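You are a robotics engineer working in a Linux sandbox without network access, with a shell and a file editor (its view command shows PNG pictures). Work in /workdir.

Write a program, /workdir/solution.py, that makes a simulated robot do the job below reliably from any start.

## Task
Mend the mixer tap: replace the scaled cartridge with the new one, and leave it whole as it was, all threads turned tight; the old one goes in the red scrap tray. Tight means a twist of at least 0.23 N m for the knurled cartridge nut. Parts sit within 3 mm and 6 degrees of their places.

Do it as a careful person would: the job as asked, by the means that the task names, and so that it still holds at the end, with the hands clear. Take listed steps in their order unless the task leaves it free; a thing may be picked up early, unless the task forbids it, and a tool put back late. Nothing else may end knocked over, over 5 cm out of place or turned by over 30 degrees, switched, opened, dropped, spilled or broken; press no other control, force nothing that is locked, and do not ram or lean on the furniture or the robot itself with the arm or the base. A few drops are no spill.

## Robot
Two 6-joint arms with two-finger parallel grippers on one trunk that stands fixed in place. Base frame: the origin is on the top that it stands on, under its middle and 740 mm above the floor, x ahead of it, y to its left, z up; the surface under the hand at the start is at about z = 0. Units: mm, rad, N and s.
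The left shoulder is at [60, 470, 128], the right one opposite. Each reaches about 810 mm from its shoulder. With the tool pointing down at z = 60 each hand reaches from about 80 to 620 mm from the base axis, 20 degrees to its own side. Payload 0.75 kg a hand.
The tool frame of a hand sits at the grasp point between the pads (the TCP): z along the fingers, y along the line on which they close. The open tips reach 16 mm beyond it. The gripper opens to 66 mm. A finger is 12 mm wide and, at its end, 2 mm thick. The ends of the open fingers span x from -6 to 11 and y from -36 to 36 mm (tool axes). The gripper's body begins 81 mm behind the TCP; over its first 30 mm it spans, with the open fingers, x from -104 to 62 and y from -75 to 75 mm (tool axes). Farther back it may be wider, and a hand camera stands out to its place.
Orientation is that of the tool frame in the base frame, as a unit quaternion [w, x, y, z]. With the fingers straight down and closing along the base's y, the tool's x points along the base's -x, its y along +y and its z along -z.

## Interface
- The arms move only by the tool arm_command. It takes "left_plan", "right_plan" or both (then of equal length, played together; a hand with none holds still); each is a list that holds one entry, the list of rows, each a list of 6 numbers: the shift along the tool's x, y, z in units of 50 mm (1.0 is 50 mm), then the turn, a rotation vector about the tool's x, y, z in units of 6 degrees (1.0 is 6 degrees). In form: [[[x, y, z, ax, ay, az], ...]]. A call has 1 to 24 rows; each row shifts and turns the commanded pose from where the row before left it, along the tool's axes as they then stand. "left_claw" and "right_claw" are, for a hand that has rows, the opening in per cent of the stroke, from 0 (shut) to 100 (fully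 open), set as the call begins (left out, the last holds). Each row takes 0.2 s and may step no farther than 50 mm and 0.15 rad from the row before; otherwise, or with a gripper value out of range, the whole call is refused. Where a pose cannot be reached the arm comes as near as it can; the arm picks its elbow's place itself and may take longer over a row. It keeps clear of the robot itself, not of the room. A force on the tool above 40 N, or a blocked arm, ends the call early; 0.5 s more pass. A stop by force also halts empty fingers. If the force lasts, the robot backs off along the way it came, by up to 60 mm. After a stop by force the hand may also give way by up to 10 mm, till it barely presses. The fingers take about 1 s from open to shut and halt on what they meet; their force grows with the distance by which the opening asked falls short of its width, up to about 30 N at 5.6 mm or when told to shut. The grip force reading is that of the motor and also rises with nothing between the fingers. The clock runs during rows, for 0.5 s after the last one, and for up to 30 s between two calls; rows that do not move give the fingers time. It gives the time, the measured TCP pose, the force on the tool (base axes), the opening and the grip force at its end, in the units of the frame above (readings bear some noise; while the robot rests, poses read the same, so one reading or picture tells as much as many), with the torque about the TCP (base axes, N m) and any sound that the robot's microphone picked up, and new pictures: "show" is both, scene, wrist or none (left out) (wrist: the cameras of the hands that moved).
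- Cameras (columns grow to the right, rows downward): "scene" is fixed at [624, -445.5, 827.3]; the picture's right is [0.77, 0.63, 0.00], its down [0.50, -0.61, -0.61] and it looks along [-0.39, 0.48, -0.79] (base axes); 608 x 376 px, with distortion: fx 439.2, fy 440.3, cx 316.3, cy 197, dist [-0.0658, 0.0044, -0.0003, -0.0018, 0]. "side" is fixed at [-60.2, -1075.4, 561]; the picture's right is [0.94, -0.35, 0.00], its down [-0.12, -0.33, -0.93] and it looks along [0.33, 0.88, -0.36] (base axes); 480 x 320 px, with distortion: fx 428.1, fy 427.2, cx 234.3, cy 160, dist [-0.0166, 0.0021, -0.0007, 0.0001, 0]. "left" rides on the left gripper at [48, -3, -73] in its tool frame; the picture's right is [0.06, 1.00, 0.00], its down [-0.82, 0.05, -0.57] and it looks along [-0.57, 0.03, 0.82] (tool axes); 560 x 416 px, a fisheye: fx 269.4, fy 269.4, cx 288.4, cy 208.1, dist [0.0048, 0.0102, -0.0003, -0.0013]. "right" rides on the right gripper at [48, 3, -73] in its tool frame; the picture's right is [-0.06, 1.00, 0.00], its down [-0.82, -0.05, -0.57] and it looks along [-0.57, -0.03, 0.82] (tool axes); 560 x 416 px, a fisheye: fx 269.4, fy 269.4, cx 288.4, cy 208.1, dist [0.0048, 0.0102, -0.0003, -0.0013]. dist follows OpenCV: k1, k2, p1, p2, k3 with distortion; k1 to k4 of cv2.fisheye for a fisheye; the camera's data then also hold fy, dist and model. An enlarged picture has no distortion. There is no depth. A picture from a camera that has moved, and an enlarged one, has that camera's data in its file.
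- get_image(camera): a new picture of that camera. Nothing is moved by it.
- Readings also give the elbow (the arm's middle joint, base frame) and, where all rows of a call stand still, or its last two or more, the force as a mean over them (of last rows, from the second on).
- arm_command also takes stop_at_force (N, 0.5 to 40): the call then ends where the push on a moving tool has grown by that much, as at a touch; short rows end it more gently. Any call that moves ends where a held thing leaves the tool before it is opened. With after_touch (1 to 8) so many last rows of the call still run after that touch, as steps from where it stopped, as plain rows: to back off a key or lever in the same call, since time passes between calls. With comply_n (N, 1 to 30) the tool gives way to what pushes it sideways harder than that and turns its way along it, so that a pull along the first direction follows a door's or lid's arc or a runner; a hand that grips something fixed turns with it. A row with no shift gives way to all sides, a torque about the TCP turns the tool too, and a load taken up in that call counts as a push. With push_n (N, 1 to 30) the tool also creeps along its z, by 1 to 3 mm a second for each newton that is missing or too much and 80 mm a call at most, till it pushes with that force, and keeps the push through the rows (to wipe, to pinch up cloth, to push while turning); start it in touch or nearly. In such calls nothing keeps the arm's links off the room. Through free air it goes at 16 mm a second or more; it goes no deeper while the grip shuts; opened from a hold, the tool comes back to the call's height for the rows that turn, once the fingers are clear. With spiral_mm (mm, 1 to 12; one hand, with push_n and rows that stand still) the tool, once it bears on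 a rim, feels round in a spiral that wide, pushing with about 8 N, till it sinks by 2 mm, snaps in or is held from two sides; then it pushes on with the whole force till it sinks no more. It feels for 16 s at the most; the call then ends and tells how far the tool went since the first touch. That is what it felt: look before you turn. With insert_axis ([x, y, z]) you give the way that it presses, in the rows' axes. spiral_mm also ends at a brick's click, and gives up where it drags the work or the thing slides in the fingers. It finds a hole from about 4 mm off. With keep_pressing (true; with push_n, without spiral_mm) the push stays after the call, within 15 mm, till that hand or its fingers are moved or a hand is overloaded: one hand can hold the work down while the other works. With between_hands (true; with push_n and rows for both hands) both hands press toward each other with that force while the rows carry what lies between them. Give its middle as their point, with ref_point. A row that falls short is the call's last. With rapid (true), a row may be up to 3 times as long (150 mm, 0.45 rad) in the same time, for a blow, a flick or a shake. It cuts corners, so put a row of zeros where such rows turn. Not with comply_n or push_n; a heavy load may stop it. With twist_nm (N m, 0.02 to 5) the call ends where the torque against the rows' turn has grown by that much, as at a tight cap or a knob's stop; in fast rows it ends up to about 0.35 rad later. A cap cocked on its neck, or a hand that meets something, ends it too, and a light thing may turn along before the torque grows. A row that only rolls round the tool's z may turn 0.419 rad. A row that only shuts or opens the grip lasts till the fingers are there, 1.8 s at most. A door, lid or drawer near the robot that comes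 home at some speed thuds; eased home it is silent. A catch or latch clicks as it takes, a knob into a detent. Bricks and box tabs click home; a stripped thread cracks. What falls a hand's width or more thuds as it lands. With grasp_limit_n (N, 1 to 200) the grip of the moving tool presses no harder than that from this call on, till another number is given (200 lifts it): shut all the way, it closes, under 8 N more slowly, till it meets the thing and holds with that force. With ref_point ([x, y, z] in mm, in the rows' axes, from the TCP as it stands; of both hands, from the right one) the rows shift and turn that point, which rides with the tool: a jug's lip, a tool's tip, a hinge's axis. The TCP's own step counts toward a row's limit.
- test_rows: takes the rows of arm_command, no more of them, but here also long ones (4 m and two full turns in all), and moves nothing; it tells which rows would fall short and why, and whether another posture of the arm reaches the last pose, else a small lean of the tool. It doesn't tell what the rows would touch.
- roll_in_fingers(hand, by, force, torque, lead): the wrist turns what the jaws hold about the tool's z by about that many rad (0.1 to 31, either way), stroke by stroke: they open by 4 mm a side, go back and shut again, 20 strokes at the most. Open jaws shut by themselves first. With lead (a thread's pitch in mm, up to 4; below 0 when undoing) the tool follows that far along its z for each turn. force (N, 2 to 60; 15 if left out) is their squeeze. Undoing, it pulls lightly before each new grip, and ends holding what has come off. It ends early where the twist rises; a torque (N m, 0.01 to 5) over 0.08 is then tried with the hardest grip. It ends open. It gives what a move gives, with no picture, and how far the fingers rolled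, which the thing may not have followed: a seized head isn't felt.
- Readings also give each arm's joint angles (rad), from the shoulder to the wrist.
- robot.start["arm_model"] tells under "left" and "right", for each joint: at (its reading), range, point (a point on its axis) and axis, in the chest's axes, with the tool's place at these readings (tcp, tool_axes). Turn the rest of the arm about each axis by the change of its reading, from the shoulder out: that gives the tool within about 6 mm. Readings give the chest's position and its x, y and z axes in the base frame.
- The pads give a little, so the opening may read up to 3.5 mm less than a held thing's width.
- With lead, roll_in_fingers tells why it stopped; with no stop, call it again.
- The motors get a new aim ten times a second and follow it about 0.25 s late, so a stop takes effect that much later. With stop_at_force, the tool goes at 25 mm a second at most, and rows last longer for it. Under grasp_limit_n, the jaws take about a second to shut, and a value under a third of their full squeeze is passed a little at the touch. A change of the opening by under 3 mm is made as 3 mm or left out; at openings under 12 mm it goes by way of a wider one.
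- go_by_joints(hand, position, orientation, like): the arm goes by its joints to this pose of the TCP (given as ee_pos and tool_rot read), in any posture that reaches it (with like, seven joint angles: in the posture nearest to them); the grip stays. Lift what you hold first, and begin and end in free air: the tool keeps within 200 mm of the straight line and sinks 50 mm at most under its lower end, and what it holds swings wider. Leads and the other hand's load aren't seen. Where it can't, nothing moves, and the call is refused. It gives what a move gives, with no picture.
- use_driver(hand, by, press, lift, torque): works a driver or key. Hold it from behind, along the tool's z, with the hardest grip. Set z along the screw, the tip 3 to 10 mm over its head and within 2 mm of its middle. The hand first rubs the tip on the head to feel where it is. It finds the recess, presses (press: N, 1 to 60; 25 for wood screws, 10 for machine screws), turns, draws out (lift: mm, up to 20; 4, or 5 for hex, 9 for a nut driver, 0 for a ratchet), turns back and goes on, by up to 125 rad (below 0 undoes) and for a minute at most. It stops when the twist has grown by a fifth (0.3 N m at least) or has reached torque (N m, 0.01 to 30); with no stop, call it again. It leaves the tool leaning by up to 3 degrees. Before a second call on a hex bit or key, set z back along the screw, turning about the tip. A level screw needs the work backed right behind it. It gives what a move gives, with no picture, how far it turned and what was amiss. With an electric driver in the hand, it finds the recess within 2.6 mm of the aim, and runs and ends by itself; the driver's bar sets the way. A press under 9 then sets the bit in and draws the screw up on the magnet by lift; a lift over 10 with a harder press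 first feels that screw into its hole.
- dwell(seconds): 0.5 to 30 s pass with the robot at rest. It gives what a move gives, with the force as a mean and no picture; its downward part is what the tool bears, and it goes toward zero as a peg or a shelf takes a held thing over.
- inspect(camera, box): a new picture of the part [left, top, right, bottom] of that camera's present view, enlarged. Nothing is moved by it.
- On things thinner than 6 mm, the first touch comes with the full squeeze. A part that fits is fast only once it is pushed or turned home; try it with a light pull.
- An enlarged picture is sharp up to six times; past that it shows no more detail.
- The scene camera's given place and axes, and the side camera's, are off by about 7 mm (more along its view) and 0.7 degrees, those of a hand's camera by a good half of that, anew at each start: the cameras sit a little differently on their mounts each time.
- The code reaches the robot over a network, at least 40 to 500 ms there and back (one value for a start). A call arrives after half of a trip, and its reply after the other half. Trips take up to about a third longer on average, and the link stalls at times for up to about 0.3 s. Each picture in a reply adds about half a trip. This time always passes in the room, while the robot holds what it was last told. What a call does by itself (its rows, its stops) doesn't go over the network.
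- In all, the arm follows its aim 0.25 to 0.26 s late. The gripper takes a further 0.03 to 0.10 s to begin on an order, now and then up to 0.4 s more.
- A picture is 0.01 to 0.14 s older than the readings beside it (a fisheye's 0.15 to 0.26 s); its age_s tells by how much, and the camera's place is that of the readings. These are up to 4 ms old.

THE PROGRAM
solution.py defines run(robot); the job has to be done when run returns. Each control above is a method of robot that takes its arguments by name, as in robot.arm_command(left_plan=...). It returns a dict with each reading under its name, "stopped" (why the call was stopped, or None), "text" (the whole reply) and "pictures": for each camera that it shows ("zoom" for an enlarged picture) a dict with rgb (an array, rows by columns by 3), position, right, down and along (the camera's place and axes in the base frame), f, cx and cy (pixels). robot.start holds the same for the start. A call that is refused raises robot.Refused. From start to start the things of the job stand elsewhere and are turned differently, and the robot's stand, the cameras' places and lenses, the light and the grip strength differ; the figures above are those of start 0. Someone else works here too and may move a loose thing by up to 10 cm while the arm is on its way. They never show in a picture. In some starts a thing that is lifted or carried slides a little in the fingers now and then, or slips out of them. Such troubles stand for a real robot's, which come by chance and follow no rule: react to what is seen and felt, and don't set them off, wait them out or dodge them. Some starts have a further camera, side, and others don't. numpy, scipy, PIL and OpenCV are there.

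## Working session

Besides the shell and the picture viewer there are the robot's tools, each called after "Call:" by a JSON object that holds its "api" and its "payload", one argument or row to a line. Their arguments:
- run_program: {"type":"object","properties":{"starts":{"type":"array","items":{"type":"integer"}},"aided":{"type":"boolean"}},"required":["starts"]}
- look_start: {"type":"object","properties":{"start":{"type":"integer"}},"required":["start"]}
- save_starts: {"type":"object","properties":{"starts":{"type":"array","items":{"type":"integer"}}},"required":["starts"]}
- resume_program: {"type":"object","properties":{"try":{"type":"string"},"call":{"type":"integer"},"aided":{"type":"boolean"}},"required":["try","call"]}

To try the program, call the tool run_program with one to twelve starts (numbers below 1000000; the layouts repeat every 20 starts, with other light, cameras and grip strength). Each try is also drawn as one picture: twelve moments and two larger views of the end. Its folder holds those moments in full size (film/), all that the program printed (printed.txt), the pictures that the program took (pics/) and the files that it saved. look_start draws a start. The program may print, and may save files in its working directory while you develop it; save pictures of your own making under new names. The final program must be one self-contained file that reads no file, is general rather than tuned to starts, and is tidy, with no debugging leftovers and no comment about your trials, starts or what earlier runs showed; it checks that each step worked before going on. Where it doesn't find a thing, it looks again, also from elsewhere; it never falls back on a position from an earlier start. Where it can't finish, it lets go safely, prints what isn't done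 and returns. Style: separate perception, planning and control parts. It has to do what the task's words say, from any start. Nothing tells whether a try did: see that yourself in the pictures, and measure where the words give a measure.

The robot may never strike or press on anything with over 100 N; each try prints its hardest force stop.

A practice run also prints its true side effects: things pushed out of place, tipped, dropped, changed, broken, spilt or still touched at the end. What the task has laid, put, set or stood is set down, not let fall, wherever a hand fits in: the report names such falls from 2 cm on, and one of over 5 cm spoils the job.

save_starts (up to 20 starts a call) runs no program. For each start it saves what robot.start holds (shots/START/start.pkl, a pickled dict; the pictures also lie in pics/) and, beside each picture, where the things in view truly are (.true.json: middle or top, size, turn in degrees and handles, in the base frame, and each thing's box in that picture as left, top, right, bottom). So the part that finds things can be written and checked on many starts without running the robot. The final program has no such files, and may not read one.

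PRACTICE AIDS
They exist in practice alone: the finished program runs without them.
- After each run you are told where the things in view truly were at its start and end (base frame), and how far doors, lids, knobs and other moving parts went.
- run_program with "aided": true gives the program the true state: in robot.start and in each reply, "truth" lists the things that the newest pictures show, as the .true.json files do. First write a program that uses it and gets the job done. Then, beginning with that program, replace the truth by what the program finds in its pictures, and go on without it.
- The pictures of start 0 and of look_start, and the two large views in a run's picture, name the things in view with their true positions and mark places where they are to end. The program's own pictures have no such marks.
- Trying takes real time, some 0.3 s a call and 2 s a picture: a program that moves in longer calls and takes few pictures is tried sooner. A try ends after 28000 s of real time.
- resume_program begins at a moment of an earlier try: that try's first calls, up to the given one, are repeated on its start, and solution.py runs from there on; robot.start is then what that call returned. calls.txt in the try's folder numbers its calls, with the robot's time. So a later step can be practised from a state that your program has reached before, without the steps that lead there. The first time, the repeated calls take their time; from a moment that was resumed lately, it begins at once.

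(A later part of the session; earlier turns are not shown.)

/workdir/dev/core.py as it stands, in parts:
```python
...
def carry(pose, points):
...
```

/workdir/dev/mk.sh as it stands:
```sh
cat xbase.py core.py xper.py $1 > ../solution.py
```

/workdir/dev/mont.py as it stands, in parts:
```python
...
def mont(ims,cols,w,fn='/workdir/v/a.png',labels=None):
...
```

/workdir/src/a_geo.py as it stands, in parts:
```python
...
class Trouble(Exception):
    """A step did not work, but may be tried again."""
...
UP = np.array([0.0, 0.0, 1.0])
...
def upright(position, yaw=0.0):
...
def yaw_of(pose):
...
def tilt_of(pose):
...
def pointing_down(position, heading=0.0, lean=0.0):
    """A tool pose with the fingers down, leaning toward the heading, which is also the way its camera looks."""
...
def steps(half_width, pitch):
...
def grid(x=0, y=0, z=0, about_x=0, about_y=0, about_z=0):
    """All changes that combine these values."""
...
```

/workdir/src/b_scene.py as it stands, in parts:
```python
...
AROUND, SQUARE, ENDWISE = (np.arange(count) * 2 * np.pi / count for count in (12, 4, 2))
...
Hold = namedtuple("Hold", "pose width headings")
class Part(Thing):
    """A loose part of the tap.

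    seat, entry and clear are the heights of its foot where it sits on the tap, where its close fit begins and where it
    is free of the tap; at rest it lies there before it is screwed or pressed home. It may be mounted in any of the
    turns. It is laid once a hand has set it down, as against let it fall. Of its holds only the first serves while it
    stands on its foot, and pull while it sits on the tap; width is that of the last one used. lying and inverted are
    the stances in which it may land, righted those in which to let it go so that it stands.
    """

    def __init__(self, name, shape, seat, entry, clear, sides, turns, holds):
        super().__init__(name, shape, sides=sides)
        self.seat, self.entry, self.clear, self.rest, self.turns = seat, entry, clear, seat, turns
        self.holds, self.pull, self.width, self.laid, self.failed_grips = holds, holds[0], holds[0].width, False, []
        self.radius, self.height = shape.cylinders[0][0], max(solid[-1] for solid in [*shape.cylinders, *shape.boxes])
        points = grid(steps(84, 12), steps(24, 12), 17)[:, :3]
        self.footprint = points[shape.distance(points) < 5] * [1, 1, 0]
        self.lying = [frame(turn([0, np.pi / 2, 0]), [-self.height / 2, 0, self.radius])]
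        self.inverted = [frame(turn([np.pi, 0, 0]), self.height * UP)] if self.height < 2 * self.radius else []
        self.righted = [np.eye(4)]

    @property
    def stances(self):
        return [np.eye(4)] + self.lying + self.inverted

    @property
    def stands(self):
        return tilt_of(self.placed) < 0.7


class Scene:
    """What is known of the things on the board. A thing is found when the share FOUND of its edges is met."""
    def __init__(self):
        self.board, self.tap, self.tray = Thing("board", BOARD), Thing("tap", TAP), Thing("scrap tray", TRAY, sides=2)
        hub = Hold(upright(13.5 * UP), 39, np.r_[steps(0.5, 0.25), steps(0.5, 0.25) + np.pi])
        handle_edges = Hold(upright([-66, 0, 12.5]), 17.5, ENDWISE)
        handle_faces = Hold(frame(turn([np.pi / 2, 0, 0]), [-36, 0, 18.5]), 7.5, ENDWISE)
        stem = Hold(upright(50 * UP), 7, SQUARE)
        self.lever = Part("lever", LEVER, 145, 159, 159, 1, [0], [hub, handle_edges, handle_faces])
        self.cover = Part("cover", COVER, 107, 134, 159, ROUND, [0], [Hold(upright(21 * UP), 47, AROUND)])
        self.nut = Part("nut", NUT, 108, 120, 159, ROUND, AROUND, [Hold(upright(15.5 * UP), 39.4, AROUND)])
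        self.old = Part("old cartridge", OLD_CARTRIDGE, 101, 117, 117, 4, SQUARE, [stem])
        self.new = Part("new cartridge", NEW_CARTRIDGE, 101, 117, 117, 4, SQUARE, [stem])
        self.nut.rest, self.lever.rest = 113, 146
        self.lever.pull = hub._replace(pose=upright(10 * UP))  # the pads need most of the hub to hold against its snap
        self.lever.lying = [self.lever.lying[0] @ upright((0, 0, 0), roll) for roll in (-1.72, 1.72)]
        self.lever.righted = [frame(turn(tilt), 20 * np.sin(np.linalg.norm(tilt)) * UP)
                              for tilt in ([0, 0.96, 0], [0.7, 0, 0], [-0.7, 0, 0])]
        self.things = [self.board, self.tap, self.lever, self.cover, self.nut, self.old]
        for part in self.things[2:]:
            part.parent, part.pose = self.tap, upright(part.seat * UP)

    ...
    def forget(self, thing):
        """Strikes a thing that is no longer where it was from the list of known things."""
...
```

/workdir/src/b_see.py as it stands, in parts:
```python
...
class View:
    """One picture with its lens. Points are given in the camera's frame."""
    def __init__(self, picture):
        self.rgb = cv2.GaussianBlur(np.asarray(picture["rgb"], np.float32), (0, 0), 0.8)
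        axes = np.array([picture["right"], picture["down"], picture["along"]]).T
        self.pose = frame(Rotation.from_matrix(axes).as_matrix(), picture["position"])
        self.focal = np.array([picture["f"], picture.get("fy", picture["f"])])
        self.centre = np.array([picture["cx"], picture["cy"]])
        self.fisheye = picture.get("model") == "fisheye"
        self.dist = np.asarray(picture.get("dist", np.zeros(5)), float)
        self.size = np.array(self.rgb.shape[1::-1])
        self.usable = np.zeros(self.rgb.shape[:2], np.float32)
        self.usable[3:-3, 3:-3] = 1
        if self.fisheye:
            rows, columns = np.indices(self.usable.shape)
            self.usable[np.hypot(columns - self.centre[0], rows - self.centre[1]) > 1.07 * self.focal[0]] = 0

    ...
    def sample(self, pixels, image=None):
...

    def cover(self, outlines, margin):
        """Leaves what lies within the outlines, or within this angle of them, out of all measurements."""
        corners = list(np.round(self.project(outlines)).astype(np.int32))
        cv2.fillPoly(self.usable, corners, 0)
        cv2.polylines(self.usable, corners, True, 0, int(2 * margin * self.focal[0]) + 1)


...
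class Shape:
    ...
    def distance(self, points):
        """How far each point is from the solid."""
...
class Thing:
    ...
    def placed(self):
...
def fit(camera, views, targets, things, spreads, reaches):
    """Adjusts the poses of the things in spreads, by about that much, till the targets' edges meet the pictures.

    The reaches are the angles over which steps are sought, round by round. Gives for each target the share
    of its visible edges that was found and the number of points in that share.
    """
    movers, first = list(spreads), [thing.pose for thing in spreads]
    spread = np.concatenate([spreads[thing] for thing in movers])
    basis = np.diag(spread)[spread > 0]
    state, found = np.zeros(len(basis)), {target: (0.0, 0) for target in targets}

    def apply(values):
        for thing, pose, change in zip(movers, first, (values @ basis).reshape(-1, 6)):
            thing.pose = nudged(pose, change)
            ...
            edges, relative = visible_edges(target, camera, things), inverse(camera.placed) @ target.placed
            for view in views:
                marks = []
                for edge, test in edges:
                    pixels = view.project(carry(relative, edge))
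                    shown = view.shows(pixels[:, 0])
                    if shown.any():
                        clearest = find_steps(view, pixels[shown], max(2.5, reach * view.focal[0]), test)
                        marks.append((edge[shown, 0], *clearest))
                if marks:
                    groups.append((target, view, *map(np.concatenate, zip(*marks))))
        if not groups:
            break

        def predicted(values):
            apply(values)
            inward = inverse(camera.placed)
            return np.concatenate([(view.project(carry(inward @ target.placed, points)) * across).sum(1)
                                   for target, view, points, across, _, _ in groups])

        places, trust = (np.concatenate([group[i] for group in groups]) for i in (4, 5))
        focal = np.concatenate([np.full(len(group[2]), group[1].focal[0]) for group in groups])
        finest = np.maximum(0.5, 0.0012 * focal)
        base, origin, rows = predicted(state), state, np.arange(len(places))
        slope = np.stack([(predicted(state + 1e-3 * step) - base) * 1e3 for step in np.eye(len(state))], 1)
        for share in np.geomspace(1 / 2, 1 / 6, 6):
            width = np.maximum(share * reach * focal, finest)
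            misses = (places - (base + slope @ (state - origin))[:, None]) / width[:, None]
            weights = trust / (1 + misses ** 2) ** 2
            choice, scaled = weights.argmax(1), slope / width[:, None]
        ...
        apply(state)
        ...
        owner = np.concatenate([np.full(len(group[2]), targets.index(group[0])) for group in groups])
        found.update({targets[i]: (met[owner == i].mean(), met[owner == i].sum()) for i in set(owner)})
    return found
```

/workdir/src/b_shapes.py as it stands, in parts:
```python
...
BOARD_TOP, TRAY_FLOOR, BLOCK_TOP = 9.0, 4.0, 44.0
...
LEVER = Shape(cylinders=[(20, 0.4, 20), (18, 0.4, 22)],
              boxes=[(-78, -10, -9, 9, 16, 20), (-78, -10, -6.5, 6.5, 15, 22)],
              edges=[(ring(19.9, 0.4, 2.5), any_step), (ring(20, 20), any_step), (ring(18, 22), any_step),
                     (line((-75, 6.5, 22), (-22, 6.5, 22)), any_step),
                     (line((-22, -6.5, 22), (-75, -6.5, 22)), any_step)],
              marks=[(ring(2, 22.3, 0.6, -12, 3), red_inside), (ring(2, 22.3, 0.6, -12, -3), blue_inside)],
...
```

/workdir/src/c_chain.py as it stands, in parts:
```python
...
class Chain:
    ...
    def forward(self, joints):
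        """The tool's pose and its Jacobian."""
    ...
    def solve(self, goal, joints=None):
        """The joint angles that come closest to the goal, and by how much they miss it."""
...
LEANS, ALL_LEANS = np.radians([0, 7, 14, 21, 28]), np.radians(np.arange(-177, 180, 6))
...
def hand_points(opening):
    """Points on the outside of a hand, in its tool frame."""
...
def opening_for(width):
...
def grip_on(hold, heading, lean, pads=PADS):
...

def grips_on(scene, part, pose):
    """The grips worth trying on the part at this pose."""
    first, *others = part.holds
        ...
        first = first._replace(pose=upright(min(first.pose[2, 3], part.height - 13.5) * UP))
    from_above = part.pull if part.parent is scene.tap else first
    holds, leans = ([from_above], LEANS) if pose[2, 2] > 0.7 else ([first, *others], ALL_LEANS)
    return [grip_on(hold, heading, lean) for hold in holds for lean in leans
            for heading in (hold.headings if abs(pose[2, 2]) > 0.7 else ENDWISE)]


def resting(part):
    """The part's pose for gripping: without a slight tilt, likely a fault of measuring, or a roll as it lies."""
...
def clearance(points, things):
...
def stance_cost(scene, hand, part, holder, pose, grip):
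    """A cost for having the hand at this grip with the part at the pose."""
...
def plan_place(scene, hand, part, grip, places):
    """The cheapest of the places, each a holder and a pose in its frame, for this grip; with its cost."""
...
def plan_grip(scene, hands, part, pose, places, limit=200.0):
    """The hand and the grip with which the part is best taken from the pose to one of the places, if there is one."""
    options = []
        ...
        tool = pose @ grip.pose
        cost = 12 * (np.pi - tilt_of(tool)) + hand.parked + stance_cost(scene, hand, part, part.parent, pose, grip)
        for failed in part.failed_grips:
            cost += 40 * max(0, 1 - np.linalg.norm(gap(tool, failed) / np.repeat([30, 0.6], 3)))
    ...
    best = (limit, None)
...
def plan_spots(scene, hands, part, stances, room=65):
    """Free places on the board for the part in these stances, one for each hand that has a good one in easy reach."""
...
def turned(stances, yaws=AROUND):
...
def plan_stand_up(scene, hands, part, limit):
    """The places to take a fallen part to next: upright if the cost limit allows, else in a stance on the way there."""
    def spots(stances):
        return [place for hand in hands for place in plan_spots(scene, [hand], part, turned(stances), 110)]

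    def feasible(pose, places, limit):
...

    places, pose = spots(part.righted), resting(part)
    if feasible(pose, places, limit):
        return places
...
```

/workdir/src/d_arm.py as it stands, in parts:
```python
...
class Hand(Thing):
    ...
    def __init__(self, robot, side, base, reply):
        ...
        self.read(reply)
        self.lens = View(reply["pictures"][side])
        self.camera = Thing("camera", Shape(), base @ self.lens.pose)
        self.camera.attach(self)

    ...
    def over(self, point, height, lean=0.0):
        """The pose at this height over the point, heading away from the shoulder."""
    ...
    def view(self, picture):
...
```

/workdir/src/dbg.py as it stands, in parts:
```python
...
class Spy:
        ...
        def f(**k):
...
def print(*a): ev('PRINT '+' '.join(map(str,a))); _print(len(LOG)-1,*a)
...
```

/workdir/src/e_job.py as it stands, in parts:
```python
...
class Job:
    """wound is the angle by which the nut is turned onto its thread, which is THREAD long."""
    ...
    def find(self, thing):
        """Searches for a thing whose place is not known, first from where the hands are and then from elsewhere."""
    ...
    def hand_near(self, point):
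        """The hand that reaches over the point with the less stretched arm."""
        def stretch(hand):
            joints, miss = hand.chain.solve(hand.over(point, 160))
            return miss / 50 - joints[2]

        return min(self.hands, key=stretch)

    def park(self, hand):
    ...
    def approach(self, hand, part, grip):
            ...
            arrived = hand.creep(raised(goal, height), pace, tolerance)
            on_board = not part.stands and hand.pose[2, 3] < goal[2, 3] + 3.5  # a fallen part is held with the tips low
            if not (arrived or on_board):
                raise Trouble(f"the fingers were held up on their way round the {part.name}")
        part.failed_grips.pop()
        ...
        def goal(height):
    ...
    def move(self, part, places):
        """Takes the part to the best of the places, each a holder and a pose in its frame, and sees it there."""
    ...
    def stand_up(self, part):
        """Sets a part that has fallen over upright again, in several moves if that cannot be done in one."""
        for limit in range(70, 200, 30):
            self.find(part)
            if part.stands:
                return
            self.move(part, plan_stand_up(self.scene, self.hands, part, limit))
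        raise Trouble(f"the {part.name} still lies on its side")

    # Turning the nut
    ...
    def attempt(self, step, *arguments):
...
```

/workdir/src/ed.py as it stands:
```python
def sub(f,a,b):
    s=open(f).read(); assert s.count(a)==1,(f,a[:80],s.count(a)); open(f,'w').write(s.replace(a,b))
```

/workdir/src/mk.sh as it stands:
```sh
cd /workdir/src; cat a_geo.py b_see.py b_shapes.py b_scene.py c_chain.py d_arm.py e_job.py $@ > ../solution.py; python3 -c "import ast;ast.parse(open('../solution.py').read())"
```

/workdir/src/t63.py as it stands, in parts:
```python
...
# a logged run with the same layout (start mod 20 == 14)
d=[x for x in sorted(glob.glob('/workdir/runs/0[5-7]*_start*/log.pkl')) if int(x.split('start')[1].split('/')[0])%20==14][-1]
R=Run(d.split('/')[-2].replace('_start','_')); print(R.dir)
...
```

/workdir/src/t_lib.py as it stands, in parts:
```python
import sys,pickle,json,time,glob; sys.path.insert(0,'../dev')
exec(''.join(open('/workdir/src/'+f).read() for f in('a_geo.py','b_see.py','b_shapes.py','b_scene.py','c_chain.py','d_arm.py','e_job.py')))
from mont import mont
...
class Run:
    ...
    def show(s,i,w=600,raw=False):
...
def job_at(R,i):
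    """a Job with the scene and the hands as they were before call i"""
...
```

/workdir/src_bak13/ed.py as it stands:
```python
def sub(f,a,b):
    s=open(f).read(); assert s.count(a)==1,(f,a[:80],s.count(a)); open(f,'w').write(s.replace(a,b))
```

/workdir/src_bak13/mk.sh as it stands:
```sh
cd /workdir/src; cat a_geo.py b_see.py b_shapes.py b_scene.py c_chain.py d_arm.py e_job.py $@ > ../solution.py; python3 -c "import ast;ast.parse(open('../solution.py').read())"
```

View /workdir/v/a.png

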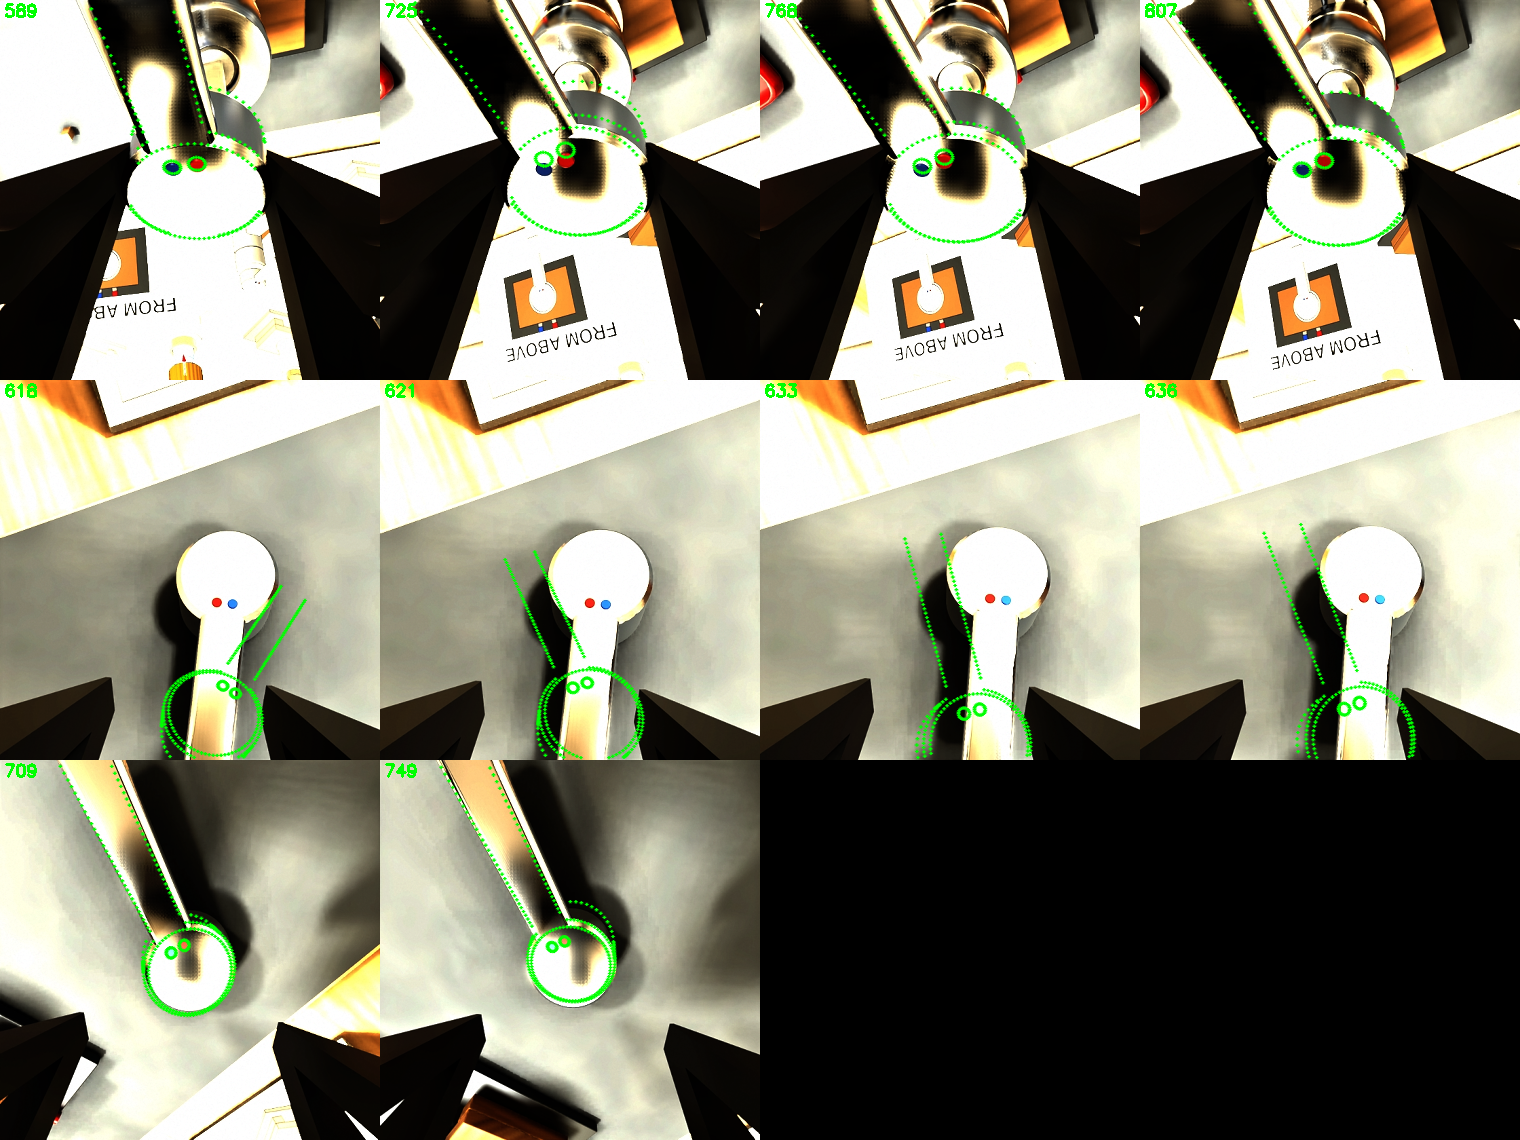

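```bash
cd /workdir/src; python3 - <<'E'
from ed import sub
sub('b_see.py','''    def cover(self, outlines, margin):''','''    def glares(self, pixels):
        return self.sample(pixels).min(-1) > 245

    def cover(self, outlines, margin):''')
sub('b_see.py','''    of its visible edges that was found and the number of points in that share.
''','''    of its visible edges that was found and the number of points in that share. Edges lost in glare do not count.
''')
sub('b_see.py','''                        marks.append((edge[shown, 0], *clearest))
''','''                        marks.append((edge[shown, 0], *clearest, view.glares(pixels[shown, 0])))
''')
sub('b_see.py','''for target, view, points, across, _, _ in groups])''','''for target, view, points, across, *_ in groups])''')
sub('b_see.py','''        places, trust = (np.concatenate([group[i] for group in groups]) for i in (4, 5))
''','''        places, trust, glare = (np.concatenate([group[i] for group in groups]) for i in (4, 5, 6))
''')
sub('b_see.py','''        found.update({targets[i]: (met[owner == i].mean(), met[owner == i].sum()) for i in set(owner)})
''','''        met, owner = met[met | ~glare], owner[met | ~glare]
        found.update({targets[i]: (met[owner == i].mean(), met[owner == i].sum()) for i in set(owner)})
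''')
E
timeout 570 python3 t64.py; grep -n "glare" b_see.py; sed -n 1,100p a_geo.py | grep -n "def " 
```

```text
mount [ 0.41  4.21  1.59 -0.    0.    0.  ]
589 0.65 [-19.68 -27.69 185.02] hand [-23.71 -31.27 206.59] board 0.26/16 tap 0.31/41
725 0.71 [  3.25 -19.91 168.19] hand [  3.3  -24.08 187.61] board 0.41/34 tap 0.37/89
768 0.72 [  4.64 -17.06 176.96] hand [  6.16 -20.54 197.31] board 0.43/37 tap 0.29/68
807 0.72 [  6.52 -14.53 175.94] hand [  8.86 -18.25 196.89] board 0.47/43 tap 0.28/62
618 0.27 [  8.96 166.96   9.  ] hand [-13.04 192.96  75.2 ] board 0.20/21 tap 0.18/47
621 0.27 [ -2.66 158.42   9.  ] hand [-16.66 186.42  73.98] board 0.80/95 tap 0.10/27
633 0.22 [-12.67 184.75   9.  ] hand [ -4.67 202.75  66.31] board 0.17/6 tap 0.29/55
636 0.21 [-10.5  179.04   9.  ] hand [ -2.5  201.04  63.51] board 0.27/8 tap 0.30/56
709 0.56 [ 59.16 165.58   9.  ] hand [ 59.25 150.59  82.8 ] board 0.80/47 tap 0.00/0
749 0.68 [-46.31 146.44   9.  ] hand [-44.37 151.88  94.23] board 0.55/48 tap 0.31/68
44:    def glares(self, pixels):
224:    of its visible edges that was found and the number of points in that share. Edges lost in glare do not count.
246:                        marks.append((edge[shown, 0], *clearest, view.glares(pixels[shown, 0])))
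258:        places, trust, glare = (np.concatenate([group[i] for group in groups]) for i in (4, 5, 6))
274:        met, owner = met[met | ~glare], owner[met | ~glare]
31:def turn(vector):
36:def turn_of(matrix):
40:def frame(rotation=np.eye(3), position=(0, 0, 0)):
46:def inverse(pose):
50:def carry(pose, points):
54:def nudged(pose, change):
59:def gap(goal, pose):
64:def raised(pose, by):
68:def upright(position, yaw=0.0):
72:def yaw_of(pose):
76:def tilt_of(pose):
80:def pointing_down(position, heading=0.0, lean=0.0):
85:def unit(vectors):
90:def wrapped(angle, period=2 * np.pi):
94:def steps(half_width, pitch):
98:def grid(x=0, y=0, z=0, about_x=0, about_y=0, about_z=0):
```

```bash
cd /workdir/src; cat > t65.py <<'E'
from t_lib import *
rng=np.random.default_rng(1); sc=Scene(); L=sc.lever; sc.forget(L); sc.forget(sc.old)
sc.tray.pose=upright([-65,-205,9]); sc.things.append(sc.tray); others=[sc.tap,sc.tray,sc.cover]
P=grid(steps(84,3),steps(21,3),np.array([1,8,16,21]))[:,:3]; body=P[LEVER.distance(P)<0.1]
hub=L.holds[0]
V={'hub':[(hub,25)],'raised':[(hub._replace(pose=upright(18.5*UP)),25)],'narrow':[(hub,12)],'raised narrow':[(hub._replace(pose=upright(18.5*UP)),12)],
   'handle35':[(Hold(upright([-35,0,19]),17.5,ENDWISE),25)],'handle35 narrow':[(Hold(upright([-35,0,19]),17.5,ENDWISE),12)],'handle60':[(Hold(upright([-60,0,19]),17.5,ENDWISE),25)]}
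R=[]
while len(R)<150:
    pose=upright([rng.uniform(-130,110),rng.uniform(-170,170),9],rng.uniform(-np.pi,np.pi)); c=clearance(carry(pose,body),others)
    if not 0.5<c<20: continue
    r=[]
    for n,hs in V.items():
        best=0
        for h,extra in hs:
            for hd in h.headings:
                for ln in LEANS[::2]:
                    pts=carry(pose@grip_on(h,hd,ln).pose,hand_points(h.width+extra))
                    best=max(best,min(clearance(pts+z*UP,others) for z in(0,18,36,55)))
        r.append(best)
    R.append(r)
R=np.array(R)>1.5; N=list(V)
for i,n in enumerate(N): print('%-16s alone %.2f  with hub %.2f'%(n,R[:,i].mean(),(R[:,i]|R[:,0]).mean()))
print('hub+raised+handle35',R[:,[0,1,4]].any(1).mean(),'hub+handles',R[:,[0,4,6]].any(1).mean(),'all',R.any(1).mean())
E
timeout 570 python3 t65.py
```

```text
hub              alone 0.79  with hub 0.79
raised           alone 0.83  with hub 0.83
narrow           alone 0.82  with hub 0.85
raised narrow    alone 0.84  with hub 0.87
handle35         alone 0.74  with hub 0.87
handle35 narrow  alone 0.74  with hub 0.87
handle60         alone 0.75  with hub 0.93
hub+raised+handle35 0.88 hub+handles 0.9333333333333333 all 0.9666666666666667
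```

```bash
cd /workdir/src; python3 - <<'E'
from ed import sub
sub('b_see.py','''        self.usable = np.zeros(self.rgb.shape[:2], np.float32)
''','''        self.glare = np.float32(self.rgb.min(2) > 245)
        self.usable = np.zeros(self.rgb.shape[:2], np.float32)
''')
sub('b_see.py','''        return self.sample(pixels).min(-1) > 245
''','''        return self.sample(pixels, self.glare) > 0.5
''')
sub('d_arm.py','''        self.lens = View(reply["pictures"][side])
''','''        self.lens = View(reply["pictures"][side])
        self.glare = self.lens.glare.mean()
''')
sub('e_job.py','''        """The hand that reaches over the point with the less stretched arm."""
        def stretch(hand):
            joints, miss = hand.chain.solve(hand.over(point, 160))
            return miss / 50 - joints[2]

        return min(self.hands, key=stretch)
''','''        """The hand that reaches over the point with the less stretched arm, unless its camera is dazzled."""
        def cost(hand):
            joints, miss = hand.chain.solve(hand.over(point, 160))
            return miss / 50 - joints[2] + 2 * hand.glare

        return min(self.hands, key=cost)
''')
sub('c_chain.py','''        cost = 12 * (np.pi - tilt_of(tool)) + hand.parked + stance_cost(scene, hand, part, part.parent, pose, grip)
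''','''        cost = 12 * (np.pi - tilt_of(tool)) + hand.parked + 100 * hand.glare
        cost += stance_cost(scene, hand, part, part.parent, pose, grip)
''')
sub('c_chain.py','''def grips_on(scene, part, pose):
''','''def hemmed_in(scene, part):
    """Tells whether the part has a spare hold, and is so close to something else that it may need it."""
    others = [thing for thing in scene.things if thing is not part]
    return bool(part.spare and not part.parent and clearance(carry(part.placed, [3 * UP, 70 * UP]), others) < 45)


def grips_on(scene, part, pose):
''')
sub('c_chain.py','''    from_above = part.pull if part.parent is scene.tap else first
    holds, leans = ([from_above], LEANS) if pose[2, 2] > 0.7 else ([first, *others], ALL_LEANS)
''','''    standing = [part.pull if part.parent is scene.tap else first] + [part.spare] * hemmed_in(scene, part)
    holds, leans = (standing, LEANS) if pose[2, 2] > 0.7 else ([first, *others], ALL_LEANS)
''')
sub('c_chain.py','''    places, pose = spots(part.righted), resting(part)
''','''    if part.stands:
        return spots([np.eye(4)])
    places, pose = spots(part.righted), resting(part)
''')
sub('b_scene.py','''    turns. It is laid once a hand has set it down, as against let it fall. Of its holds only the first serves while it
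    stands on its foot, and pull while it sits on the tap; width is that of the last one used. lying and inverted are
    the stances in which it may land, righted those in which to let it go so that it stands.
''','''    turns. It is laid once a hand has set it down, as against let it fall. Of its holds only the first serves while it
    stands on its foot, spare where the fingers have no room there, and pull while it sits on the tap; width is that of
    the last one used. lying and inverted are the stances in which it may land, righted those in which to let it go so
    that it stands.
''')
sub('b_scene.py','''        self.holds, self.pull, self.width, self.laid, self.failed_grips = holds, holds[0], holds[0].width, False, []
''','''        self.holds, self.pull, self.spare, self.width = holds, holds[0], None, holds[0].width
        self.laid, self.failed_grips = False, []
''')
sub('b_scene.py','''        self.lever.lying = [''','''        self.lever.spare = handle_edges._replace(pose=upright([-60, 0, 19]))
        self.lever.lying = [''')
sub('e_job.py','''        """Sets a part that has fallen over upright again, in several moves if that cannot be done in one."""
        for limit in range(70, 200, 30):
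            self.find(part)
            if part.stands:
                return
            self.move(part, plan_stand_up(self.scene, self.hands, part, limit))
        raise Trouble(f"the {part.name} still lies on its side")
''','''        """Sets a part that has fallen upright again, with room round it, in several moves if one will not do."""
        for limit in range(70, 200, 30):
            self.find(part)
            if part.stands and not hemmed_in(self.scene, part):
                return
            self.move(part, plan_stand_up(self.scene, self.hands, part, limit))
        raise Trouble(f"the {part.name} does not stand free yet")
''')
sub('e_job.py','''            on_board = not part.stands and hand.pose[2, 3] < goal[2, 3] + 3.5  # a fallen part is held with the tips low
            if not (arrived or on_board):
''','''            grounded = not part.parent and hand.pose[2, 3] < goal[2, 3] + 3.5  # tips may touch beside a loose part
            if not (arrived or grounded):
''')
E
awk 'length>120{print FILENAME": "FNR}' [a-e]_*.py; sed -n 50,53p a_geo.py
cat > t66.py <<'E'
from t_lib import *
lay=int(sys.argv[1])
d=[x for x in sorted(glob.glob('/workdir/runs/0[5-7]*_start*/log.pkl')) if int(x.split('start')[1].split('/')[0])%20==lay][-1]
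R=Run(d.split('/')[-2].replace('_start','_')); print(R.dir)
for x,y,yaw in eval(sys.argv[2]):
    J=job_at(R,len(R.LOG)-8); sc=J.scene; part=sc.lever; sc.forget(part)
    part.pose=upright([x,y,BOARD_TOP],np.radians(yaw)); sc.things.append(part)
    for h in J.hands:
        g=h.over(sc.tap.pose[:3,3],200,0.2) if h.side=='left' else pointing_down([h.chain.points[0][0]+330,h.chain.points[0][1]+40,240])
        h.joints=h.chain.solve(g)[0]; h.pose=h.chain.forward(h.joints)[0]; h.opening=66; h.parked=h.side!='left'
    t0=time.time(); hem=hemmed_in(sc,part); places=plan_stand_up(sc,J.hands,part,70); plan=plan_grip(sc,J.hands,part,resting(part),places)
    if plan is None: print(x,y,yaw,hem,'nogrip'); continue
    hand,grip=plan; planned=resting(part)@grip.pose; holder,pose=plan_place(sc,hand,part,grip,places)[1]
    room=clearance(carry(planned,hand_points(opening_for(grip.width))),[t for t in sc.things if t is not part])
    part.pose=pose
    print(x,y,yaw,hem,hand.side,'w',grip.width,'room %.1f'%room,'z',planned[:3,2],'to',pose[:3,3],'yaw %.0f'%np.degrees(yaw_of(pose)),'hemmed there',hemmed_in(sc,part),'%.0fs'%(time.time()-t0),flush=True)
E
timeout 500 python3 t66.py 19 "[(-67,-97,-43),(-20,97,0),(-20,97,-90),(78,50,180),(-78,-50,30),(-40,200,0)]"; grep -n "" ../runs/085_start279/calls.txt | sed -n '520,532p' | awk '{printf "%s %s %s; ", $1,$2,$4}'
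```

```text
def carry(pose, points):
    return np.asarray(points, float) @ pose[:3, :3].T + pose[:3, 3]


/workdir/runs/073_start139
-67 -97 -43 True right w 39 room 4.3 z [-0.11  0.34 -0.93] to [ 100. -300.    9.] yaw -150 hemmed there False 1s
-20 97 0 True left w 17.5 room 10.8 z [ 0.36  0.   -0.93] to [-60. 280.   9.] yaw -90 hemmed there False 1s
-20 97 -90 True left w 17.5 room 26.7 z [ 0.  0. -1.] to [-60. 280.   9.] yaw -90 hemmed there False 1s
78 50 180 True left w 17.5 room 5.2 z [ 0.47 -0.   -0.88] to [-60. 280.   9.] yaw 90 hemmed there False 1s
-78 -50 30 True right w 17.5 room 16.9 z [ 0.  0. -1.] to [ 100. -300.    9.] yaw 0 hemmed there False 1s
-40 200 0 True left w 17.5 room 52.0 z [ 0.  0. -1.] to [-60. 280.   9.] yaw -90 hemmed there False 3s
520:520 1010.6 arm_command; 521:521 1012.0 dwell; 522:522 1012.4 get_image; 523:523 1012.9 inspect; 524:524 1014.9 arm_command; 525:525 1016.3 arm_command; 526:526 1017.7 dwell; 527:527 1018.1 inspect; 528:528 1020.0 arm_command; 529:529 1021.2 arm_command; 530:530 1022.4 arm_command; 531:531 1023.7 arm_command; 532:532 1025.3 arm_command; 
```

```bash
cd /workdir/src; python3 - <<'E'
from ed import sub
sub('c_chain.py','''    def spots(stances):
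        return [place for hand in hands for place in plan_spots(scene, [hand], part, turned(stances), 110)]
''','''    def spots(stances, room=110):
        return [place for hand in hands for place in plan_spots(scene, [hand], part, turned(stances), room)]
''')
sub('c_chain.py','''        return spots([np.eye(4)])
''','''        return spots([np.eye(4)], 80)
''')
sub('t66.py',"    t0=time.time()","    if x==-40: print([(t.name,t.placed[:3,3].round()) for t in sc.things])\n    t0=time.time()")
E
timeout 500 python3 t66.py 19 "[(-67,-97,-43),(-20,97,0),(-40,200,0)]"; timeout 500 python3 t66.py 14 "[(-67,-97,-43),(-20,97,0),(-20,-97,-70),(78,50,180),(-78,-50,30),(-40,200,0)]"; ls ../runs/085_start279/pics | grep png | tr '\n' ' ' | sed 's/.png//g' | cut -c1-420; awk '$1>=505 && $1<=545 {printf "%s %s; ", $1,$4}' ../runs/085_start279/calls.txt
```

```text
/workdir/runs/073_start139
-67 -97 -43 True right w 39 room 4.3 z [-0.11  0.34 -0.93] to [  80. -280.    9.] yaw -120 hemmed there False 1s
-20 97 0 True left w 17.5 room 10.8 z [ 0.36  0.   -0.93] to [-40. 280.   9.] yaw -90 hemmed there False 1s
[('board', array([0., 0., 0.])), ('tap', array([1., 0., 0.])), ('cover', array([  1.,   0., 107.])), ('nut', array([  1.,   0., 108.])), ('old cartridge', array([  1.,   0., 101.])), ('scrap tray', array([ -65., -204.,    9.])), ('new cartridge', array([  2., 211.,   9.])), ('lever', array([-40., 200.,   9.]))]
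-40 200 0 True left w 17.5 room 52.0 z [ 0.  0. -1.] to [-40. 280.   9.] yaw -30 hemmed there False 3s
/workdir/runs/078_start234
-67 -97 -43 True right w 39 room 4.5 z [-0.15  0.45 -0.88] to [-40. 180.   9.] yaw -90 hemmed there False 2s
-20 97 0 True left w 17.5 room 8.0 z [ 0.  0. -1.] to [-40. 180.   9.] yaw -120 hemmed there False 2s
-20 -97 -70 True right w 39 room 10.3 z [ 0.07  0.46 -0.88] to [-40. 180.   9.] yaw -90 hemmed there False 2s
78 50 180 True left w 17.5 room 14.2 z [ 0.36 -0.   -0.93] to [-40. 180.   9.] yaw 120 hemmed there False 2s
-78 -50 30 True right w 17.5 room 25.3 z [ 0.11  0.06 -0.99] to [-40. 180.   9.] yaw 90 hemmed there False 2s
[('board', array([0., 0., 0.])), ('tap', array([ 2., -1.,  0.])), ('cover', array([  2.,  -1., 107.])), ('old cartridge', array([ -64., -208.,   13.])), ('scrap tray', array([ -64., -205.,    9.])), ('new cartridge', array([  2.,  -0., 101.])), ('nut', array([  2.,  -1., 108.])), ('lever', array([-40., 200.,   9.]))]
-40 200 0 False left w 39 room 60.9 z [ 0.  0. -1.] to [-40. 180.   9.] yaw -30 hemmed there False 4s
000_left 000_right 000_scene 000_side 007_left 015_right 018_right 021_right 025_right 027_zoom 029_right 030_zoom 032_zoom 033_zoom 037_right 038_zoom 047_left 048_zoom 051_zoom 066_left 068_zoom 076_right 077_zoom 080_right 081_zoom 082_zoom 083_zoom 085_zoom 089_right 090_zoom 091_zoom 092_zoom 094_zoom 098_right 099_zoom 103_right 104_zoom 110_zoom 131_right 132_zoom 145_zoom 150_right 151_zoom 155_right 156_zoom
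505 arm_command; 506 dwell; 507 inspect; 508 arm_command; 509 arm_command; 510 arm_command; 511 arm_command; 512 arm_command; 513 arm_command; 514 arm_command; 515 arm_command; 516 arm_command; 517 arm_command; 518 arm_command; 519 arm_command; 520 arm_command; 521 dwell; 522 get_image; 523 inspect; 524 arm_command; 525 arm_command; 526 dwell; 527 inspect; 528 arm_command; 529 arm_command; 530 arm_command; 531 arm_command; 532 arm_command; 533 arm_command; 534 arm_command; 535 arm_command; 536 arm_command; 537 arm_command; 538 arm_command; 539 arm_command; 540 arm_command; 541 dwell; 542 get_image; 543 inspect; 544 arm_command; 545 arm_command; 
```

```bash
cd /workdir/src; python3 - <<'E'
import glob
d='/workdir/runs/085_start279'
P=sorted(f.split('/')[-1][:-4] for f in glob.glob(d+'/pics/*.png') if not f.split('/')[-1].startswith('000'))
C=[l.split() for l in open(d+'/calls.txt') if 'get_image' in l or 'inspect' in l]
print(len(P),len(C),[(p,c[0]) for p,c in zip(P,C)][14:26])
E
cat > rs3.py <<'E'

_sinit=Scene.__init__
def sinit(s):
    _sinit(s); s.forget(s.lever); s.lever.pose=upright([-60,-100,9])
Scene.__init__=sinit
def by_handle(s):
    global grips_on
    old,L=grips_on,s.scene.lever
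    s.find(L)
    grips_on=lambda scene,part,pose:[grip_on(L.spare,h,l) for h in ENDWISE for l in LEANS]
    try: s.move(L,plan_stand_up(s.scene,s.hands,L,70))
    finally: grips_on=old
def jrun(s):
    for step in ((s.survey,),(s.calibrate,),(s.find,s.scene.tray),(s.find,s.scene.new),(s.stand_up,s.scene.lever),(by_handle,s),(s.put_on,s.scene.lever),(s.press_home,),(s.withdraw,)): s.attempt(*step); print('step done',step[0].__name__)
    print('done')
Job.run=jrun
E
sed -n '/^_run2=run/,$p' rs2.py >> rs3.py; sh mk.sh dbg.py rs3.py
```

```text
117 117 [('051_zoom', '39'), ('066_left', '51'), ('068_zoom', '52'), ('076_right', '58'), ('077_zoom', '59'), ('080_right', '61'), ('081_zoom', '62'), ('082_zoom', '63'), ('083_zoom', '64'), ('085_zoom', '65'), ('089_right', '68'), ('090_zoom', '69')]
```

```bash
cd /workdir; sed -n '50,74p' runs/085_start279/calls.txt | tr '\n' ';'
```

```text
50 115.6 s dwell;51 115.9 s get_image;52 116.4 s inspect;53 145.0 s arm_command;54 149.4 s arm_command;55 155.1 s arm_command;56 158.5 s arm_command;57 159.9 s dwell;58 160.3 s get_image;59 160.7 s inspect;60 186.8 s dwell;61 187.1 s get_image;62 188.0 s inspect;63 193.9 s inspect;64 201.1 s inspect;65 207.7 s inspect;66 216.8 s arm_command;67 218.2 s dwell;68 218.6 s get_image;69 219.4 s inspect;70 224.7 s inspect;71 230.3 s inspect;72 235.9 s inspect;73 244.4 s arm_command;74 245.9 s dwell;
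```

Call:
{"api": "resume_program", "payload": {
  "try": "085_start279",
  "call": 60
}}

```text
start 279: the program ran to its end; ended at 547 s after 194 calls; force stops 1, the hardest at 40 N; side effects: none; picture: runs/087_start279/film.png
truly, at the start (base frame, mm): new cartridge middle [372.0, 190.0, 38.0], turned 88.0 degrees; cartridge cover middle [370.0, -20.0, 124.0], turned -90.0 degrees; mixer lever middle [341.0, -20.0, 156.0], turned -90.0 degrees; mixer scrap top [305.0, -225.0, 13.0], turned -90.0 degrees; red scrap tray middle [305.0, -225.0, 20.0], turned -90.0 degrees; basin mixer tap middle [342.0, -20.0, 63.0], turned -90.0 degrees; grey work board middle [360.0, -20.0, 11.0], turned -90.0 degrees; tap leaflet middle [633.0, -36.0, 133.0], turned -91.0 degrees
truly, at the end (base frame, mm): new cartridge middle [372.0, 190.0, 38.0], turned 88.0 degrees; cartridge cover middle [371.0, -20.0, 124.0], turned -88.0 degrees; mixer lever middle [342.0, -19.0, 156.0], turned -92.0 degrees; scaled cartridge middle [371.0, -20.0, 130.0], turned -91.0 degrees; mixer scrap top [305.0, -226.0, 13.0], turned -90.0 degrees; red scrap tray middle [305.0, -226.0, 20.0], turned -90.0 degrees
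0 step done survey
11 step done calibrate
20 step done find
23 step done find
41 Trouble: the lever slipped out of the fingers
83 step done stand_up
118 step done by_handle
164 step done put_on
187 step done press_home
190 step done withdraw
190 done
calls 191 pics 38 clock 546.9 real 580 cpu 42
```

```bash
cd /workdir; awk '$1>=23 && $1<=120' runs/087_start279/trace.txt | grep -vE "locate|bearings|measure lever 0\.[0-4]" | cut -c1-200 | head -70; cd src; python3 - <<'E'
from t_lib import *
R=Run('87_279'); I=[i for i,l in enumerate(R.LOG) if l[0]=='inspect' and 23<i<125]; print(I)
mont([R.show(i,380) for i in I[:12]],4,380,labels=I[:12])
E
```

```text
23   measure new cartridge 0.99 [  1.7 211.    9. ] y-1 t0.0 d[-0.3 -1.   0.   0.   0.   4.6]
23   measure new cartridge 1.00 [  1.7 211.    9. ] y-2 t0.0 d[-0.3 -1.   0.   0.   0.   9.7]
23   measure new cartridge 0.99 [  1.7 211.    9. ] y-0 t0.0 d[-0.3 -1.   0.   0.   0.  -0.3]
23   measure new cartridge 0.51 [  1.8 209.9  21.5] y76 t90.0 d[-0.4 -2.2  0.  -0.  -0.   1.6]
23   measure new cartridge 0.67 [ -2.2 198.9  21.5] y79 t90.0 d[ 0.4 -0.1  0.   1.9  5.4  4.5]
23   measure new cartridge 0.66 [ -1.3 198.   21.5] y64 t90.0 d[ -0.3   0.5   0.   -2.4 -11.1  -4.7]
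23   recognise(camera,new cartridge) [  0. 204.  25.] True
23 PRINT step done find
23 stand_up(lever)
23   seek(right hand,lever)
26     measure lever 0.89 [-65.2 -97.5   9. ] y-43 t0.0 d[0.6 0.3 0.  0.  0.  3. ]
26     measure lever 0.89 [-65.2 -97.4   9. ] y-43 t0.0 d[-1.4 -1.8  0.   0.   0.  -2.7]
26     measure lever 0.89 [-65.2 -97.5   9. ] y-43 t0.0 d[-1.1 -2.1  0.   0.   0.  -8.4]
26     recognise(camera,lever) [-66. -99.  25.] True
26   move(lever)
26     pick(lever)
26       approach(right hand,lever,w39 z[-0.3  0.2 -0.9])
28         travel(right hand,[-65.1 -97.9  87. ],64) miss [-0.5 -0.   0.5  0.1 -0.2  0.3] q [ 0.82  0.22  1.81  0.38  0.96 -1.29]
31         measure lever 0.75 [-64.8 -97.4   9. ] y-43 t0.0 d[0.5 0.1 0.  0.  0.  0.1]
33         creep [-64.6 -97.8  50. ] True: 1.7/36/1.0 0.6/16/1.0 1.0/-1/0.3
35         measure lever 0.74 [-64.6 -96.9   9. ] y-44 t0.0 d[ 0.2  0.5  0.   0.   0.  -1.5]
38         creep [-64.5 -97.3  32. ] True: 1.1/17/1.6 1.2/13/0.2 0.8/7/0.3 0.9/1/0.4
39       set_fingers(0) -> 39.0 at [-63.8 -97.7  32.7]
41         !! stopped in row 1 (right hand): the held thing left the tool; the commanded pose is now the measured one
41       creep [-64.6 -96.9  64. ] exc: 0.6/-55/0.0
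41 PRINT Trouble: the lever slipped out of the fingers
41 recover()
42   set_fingers(25) -> 25.0 at [ -66.6 -101.1   60.7]
44   creep [ -66.6 -101.1   80. ] True: 0.0/-19/0.0 0.5/-10/0.6 1.6/-1/0.4
44 stand_up(lever)
45   set_fingers(66) -> 65.5 at [ -68.1 -102.3   80.3]
47   travel(right hand,[-66.7 -99.3 200. ],66) miss [ 0.8  0.3 -0.9  0.3  0.1  0.1] q [ 0.98  0.23  1.36 -0.03  1.55  0.02]
47   seek(right hand,lever)
50     measure lever 0.91 [ -65.7 -107.4    9. ] y-36 t0.0 d[-1.7 -1.1  0.   0.   0.  -2. ]
50     measure lever 0.91 [ -65.7 -107.5    9. ] y-36 t0.0 d[ 0.1 -0.8  0.   0.   0.   3.7]
50     measure lever 0.52 [ -64.6 -105.6    9. ] y-33 t0.0 d[ 0.6 -0.3  0.   0.   0.  -9.8]
50     measure lever 0.51 [ -62.6 -104.5   31. ] y0 t180.0 d[-0.6 -0.1  0.   0.   0.  -0.3]
50     measure lever 0.50 [ -65.8 -106.7   31. ] y0 t180.0 d[0. 0. 0. 0. 0. 0.]
50     recognise(camera,lever) [ -72. -102.   25.] True
50   move(lever)
50     pick(lever)
50       approach(right hand,lever,w39 z[ 0.  0. -1.])
52         travel(right hand,[ -64.5 -110.2   86.5],64) miss [-0.1 -0.7 -0.4 -0.1  0.   0.2] q [ 0.96  0.29  1.67 -0.02  1.18  2.08]
55         follow_tap(camera)
55           measure tap 0.67 [0.7 0.1 0. ] y-0 t0.0 d[0.  0.1 0.  0.  0.  0. ]
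55         = [0.7 0.1 0. ] y-0 t0.0
55         measure lever 0.80 [ -65.6 -107.     9. ] y-37 t0.0 d[ 0.2  0.4  0.   0.   0.  -0.4]
57         creep [ -64.3 -109.8   49.5] True: 0.7/36/0.4 0.6/17/0.1 0.5/0/0.2
59         measure lever 0.90 [ -65.7 -106.7    9. ] y-37 t0.0 d[-0.2  0.4  0.   0.   0.  -0.1]
62         creep [ -64.5 -109.4   31.5] True: 1.1/18/0.1 0.3/11/0.3 0.5/5/0.2 0.1/0/0.3
63       set_fingers(0) -> 39.0 at [ -65.5 -110.4   29.9]
65       creep [ -65.7 -106.7   64. ] True: 1.4/-55/0.0 3.6/-28/0.4 1.2/-0/0.4
67     travel(right hand,[  79.8 -276.5   84.9]) miss [ 0.5 -2.   0.3 -0.4 -0.   0.1] q [ 0.43  0.3   1.65 -0.01  1.16 -1.18]
70     measure lever 0.78 [  80.8 -276.9   64.6] y120 t1.5 d[ 0.3  0.2  0.4  0.1 -0.3  0.5] inhand [3.8 0.2 7.8]
72     creep [  80. -280.   23.] True: 3.2/42/1.6 1.2/21/1.5 0.4/0/0.7
75     creep [  80.  -280.     8.5] True: 0.4/15/0.7 0.9/7/0.2 0.6/2/0.5 0.4/0/0.2
76     set_fingers(64) -> 64.0 at [  79.8 -276.6   30.1]
79     creep [  79.8 -276.6   48.1] True: 0.0/-18/0.0 3.8/-14/2.2 0.2/-6/2.5 3.2/1/0.4
81     creep [  82.5 -274.8   86.4] True: 0.0/-37/0.0 4.7/-2/0.6 0.8/0/0.5
83     measure lever 0.85 [  79.4 -280.6    9. ] y120 t0.0 d[-0.6 -0.6  0.   0.   0.  -0.4]
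83 PRINT step done stand_up
83 move(lever)
83   pick(lever)
83     approach(right hand,lever,w18 z[-0.5  0.  -0.9])
84       set_fingers(42.5) -> 42.1 at [  83.4 -274.9   88.3]
86       travel(right hand,[ 108.3 -331.4   92.4],42.5) miss [ 0.3  0.8  0.2 -0.1 -0.2 -0. ] q [ 0.5   0.32  1.69 -0.55  1.18  1.75]
89       measure lever 0.85 [  79.1 -280.5    9. ] y120 t0.0 d[-0.3  0.1  0.   0.   0.   0.2]
91       creep [ 108.2 -331.1   55.4] True: 1.4/36/0.4 0.7/17/0.8 0.2/1/0.8
93       measure lever 0.84 [  79.  -280.3    9. ] y120 t0.0 d[-0.1  0.2  0.   0.   0.  -0.1]
97       creep [ 108.1 -331.    37.4] True: 0.3/18/0.8 1.5/11/1.0 0.8/5/1.1 2.7/2/0.7 0.1/-0/1.0
[26, 31, 35, 50, 55, 59, 70, 83, 89, 93, 107, 118, 124]
```

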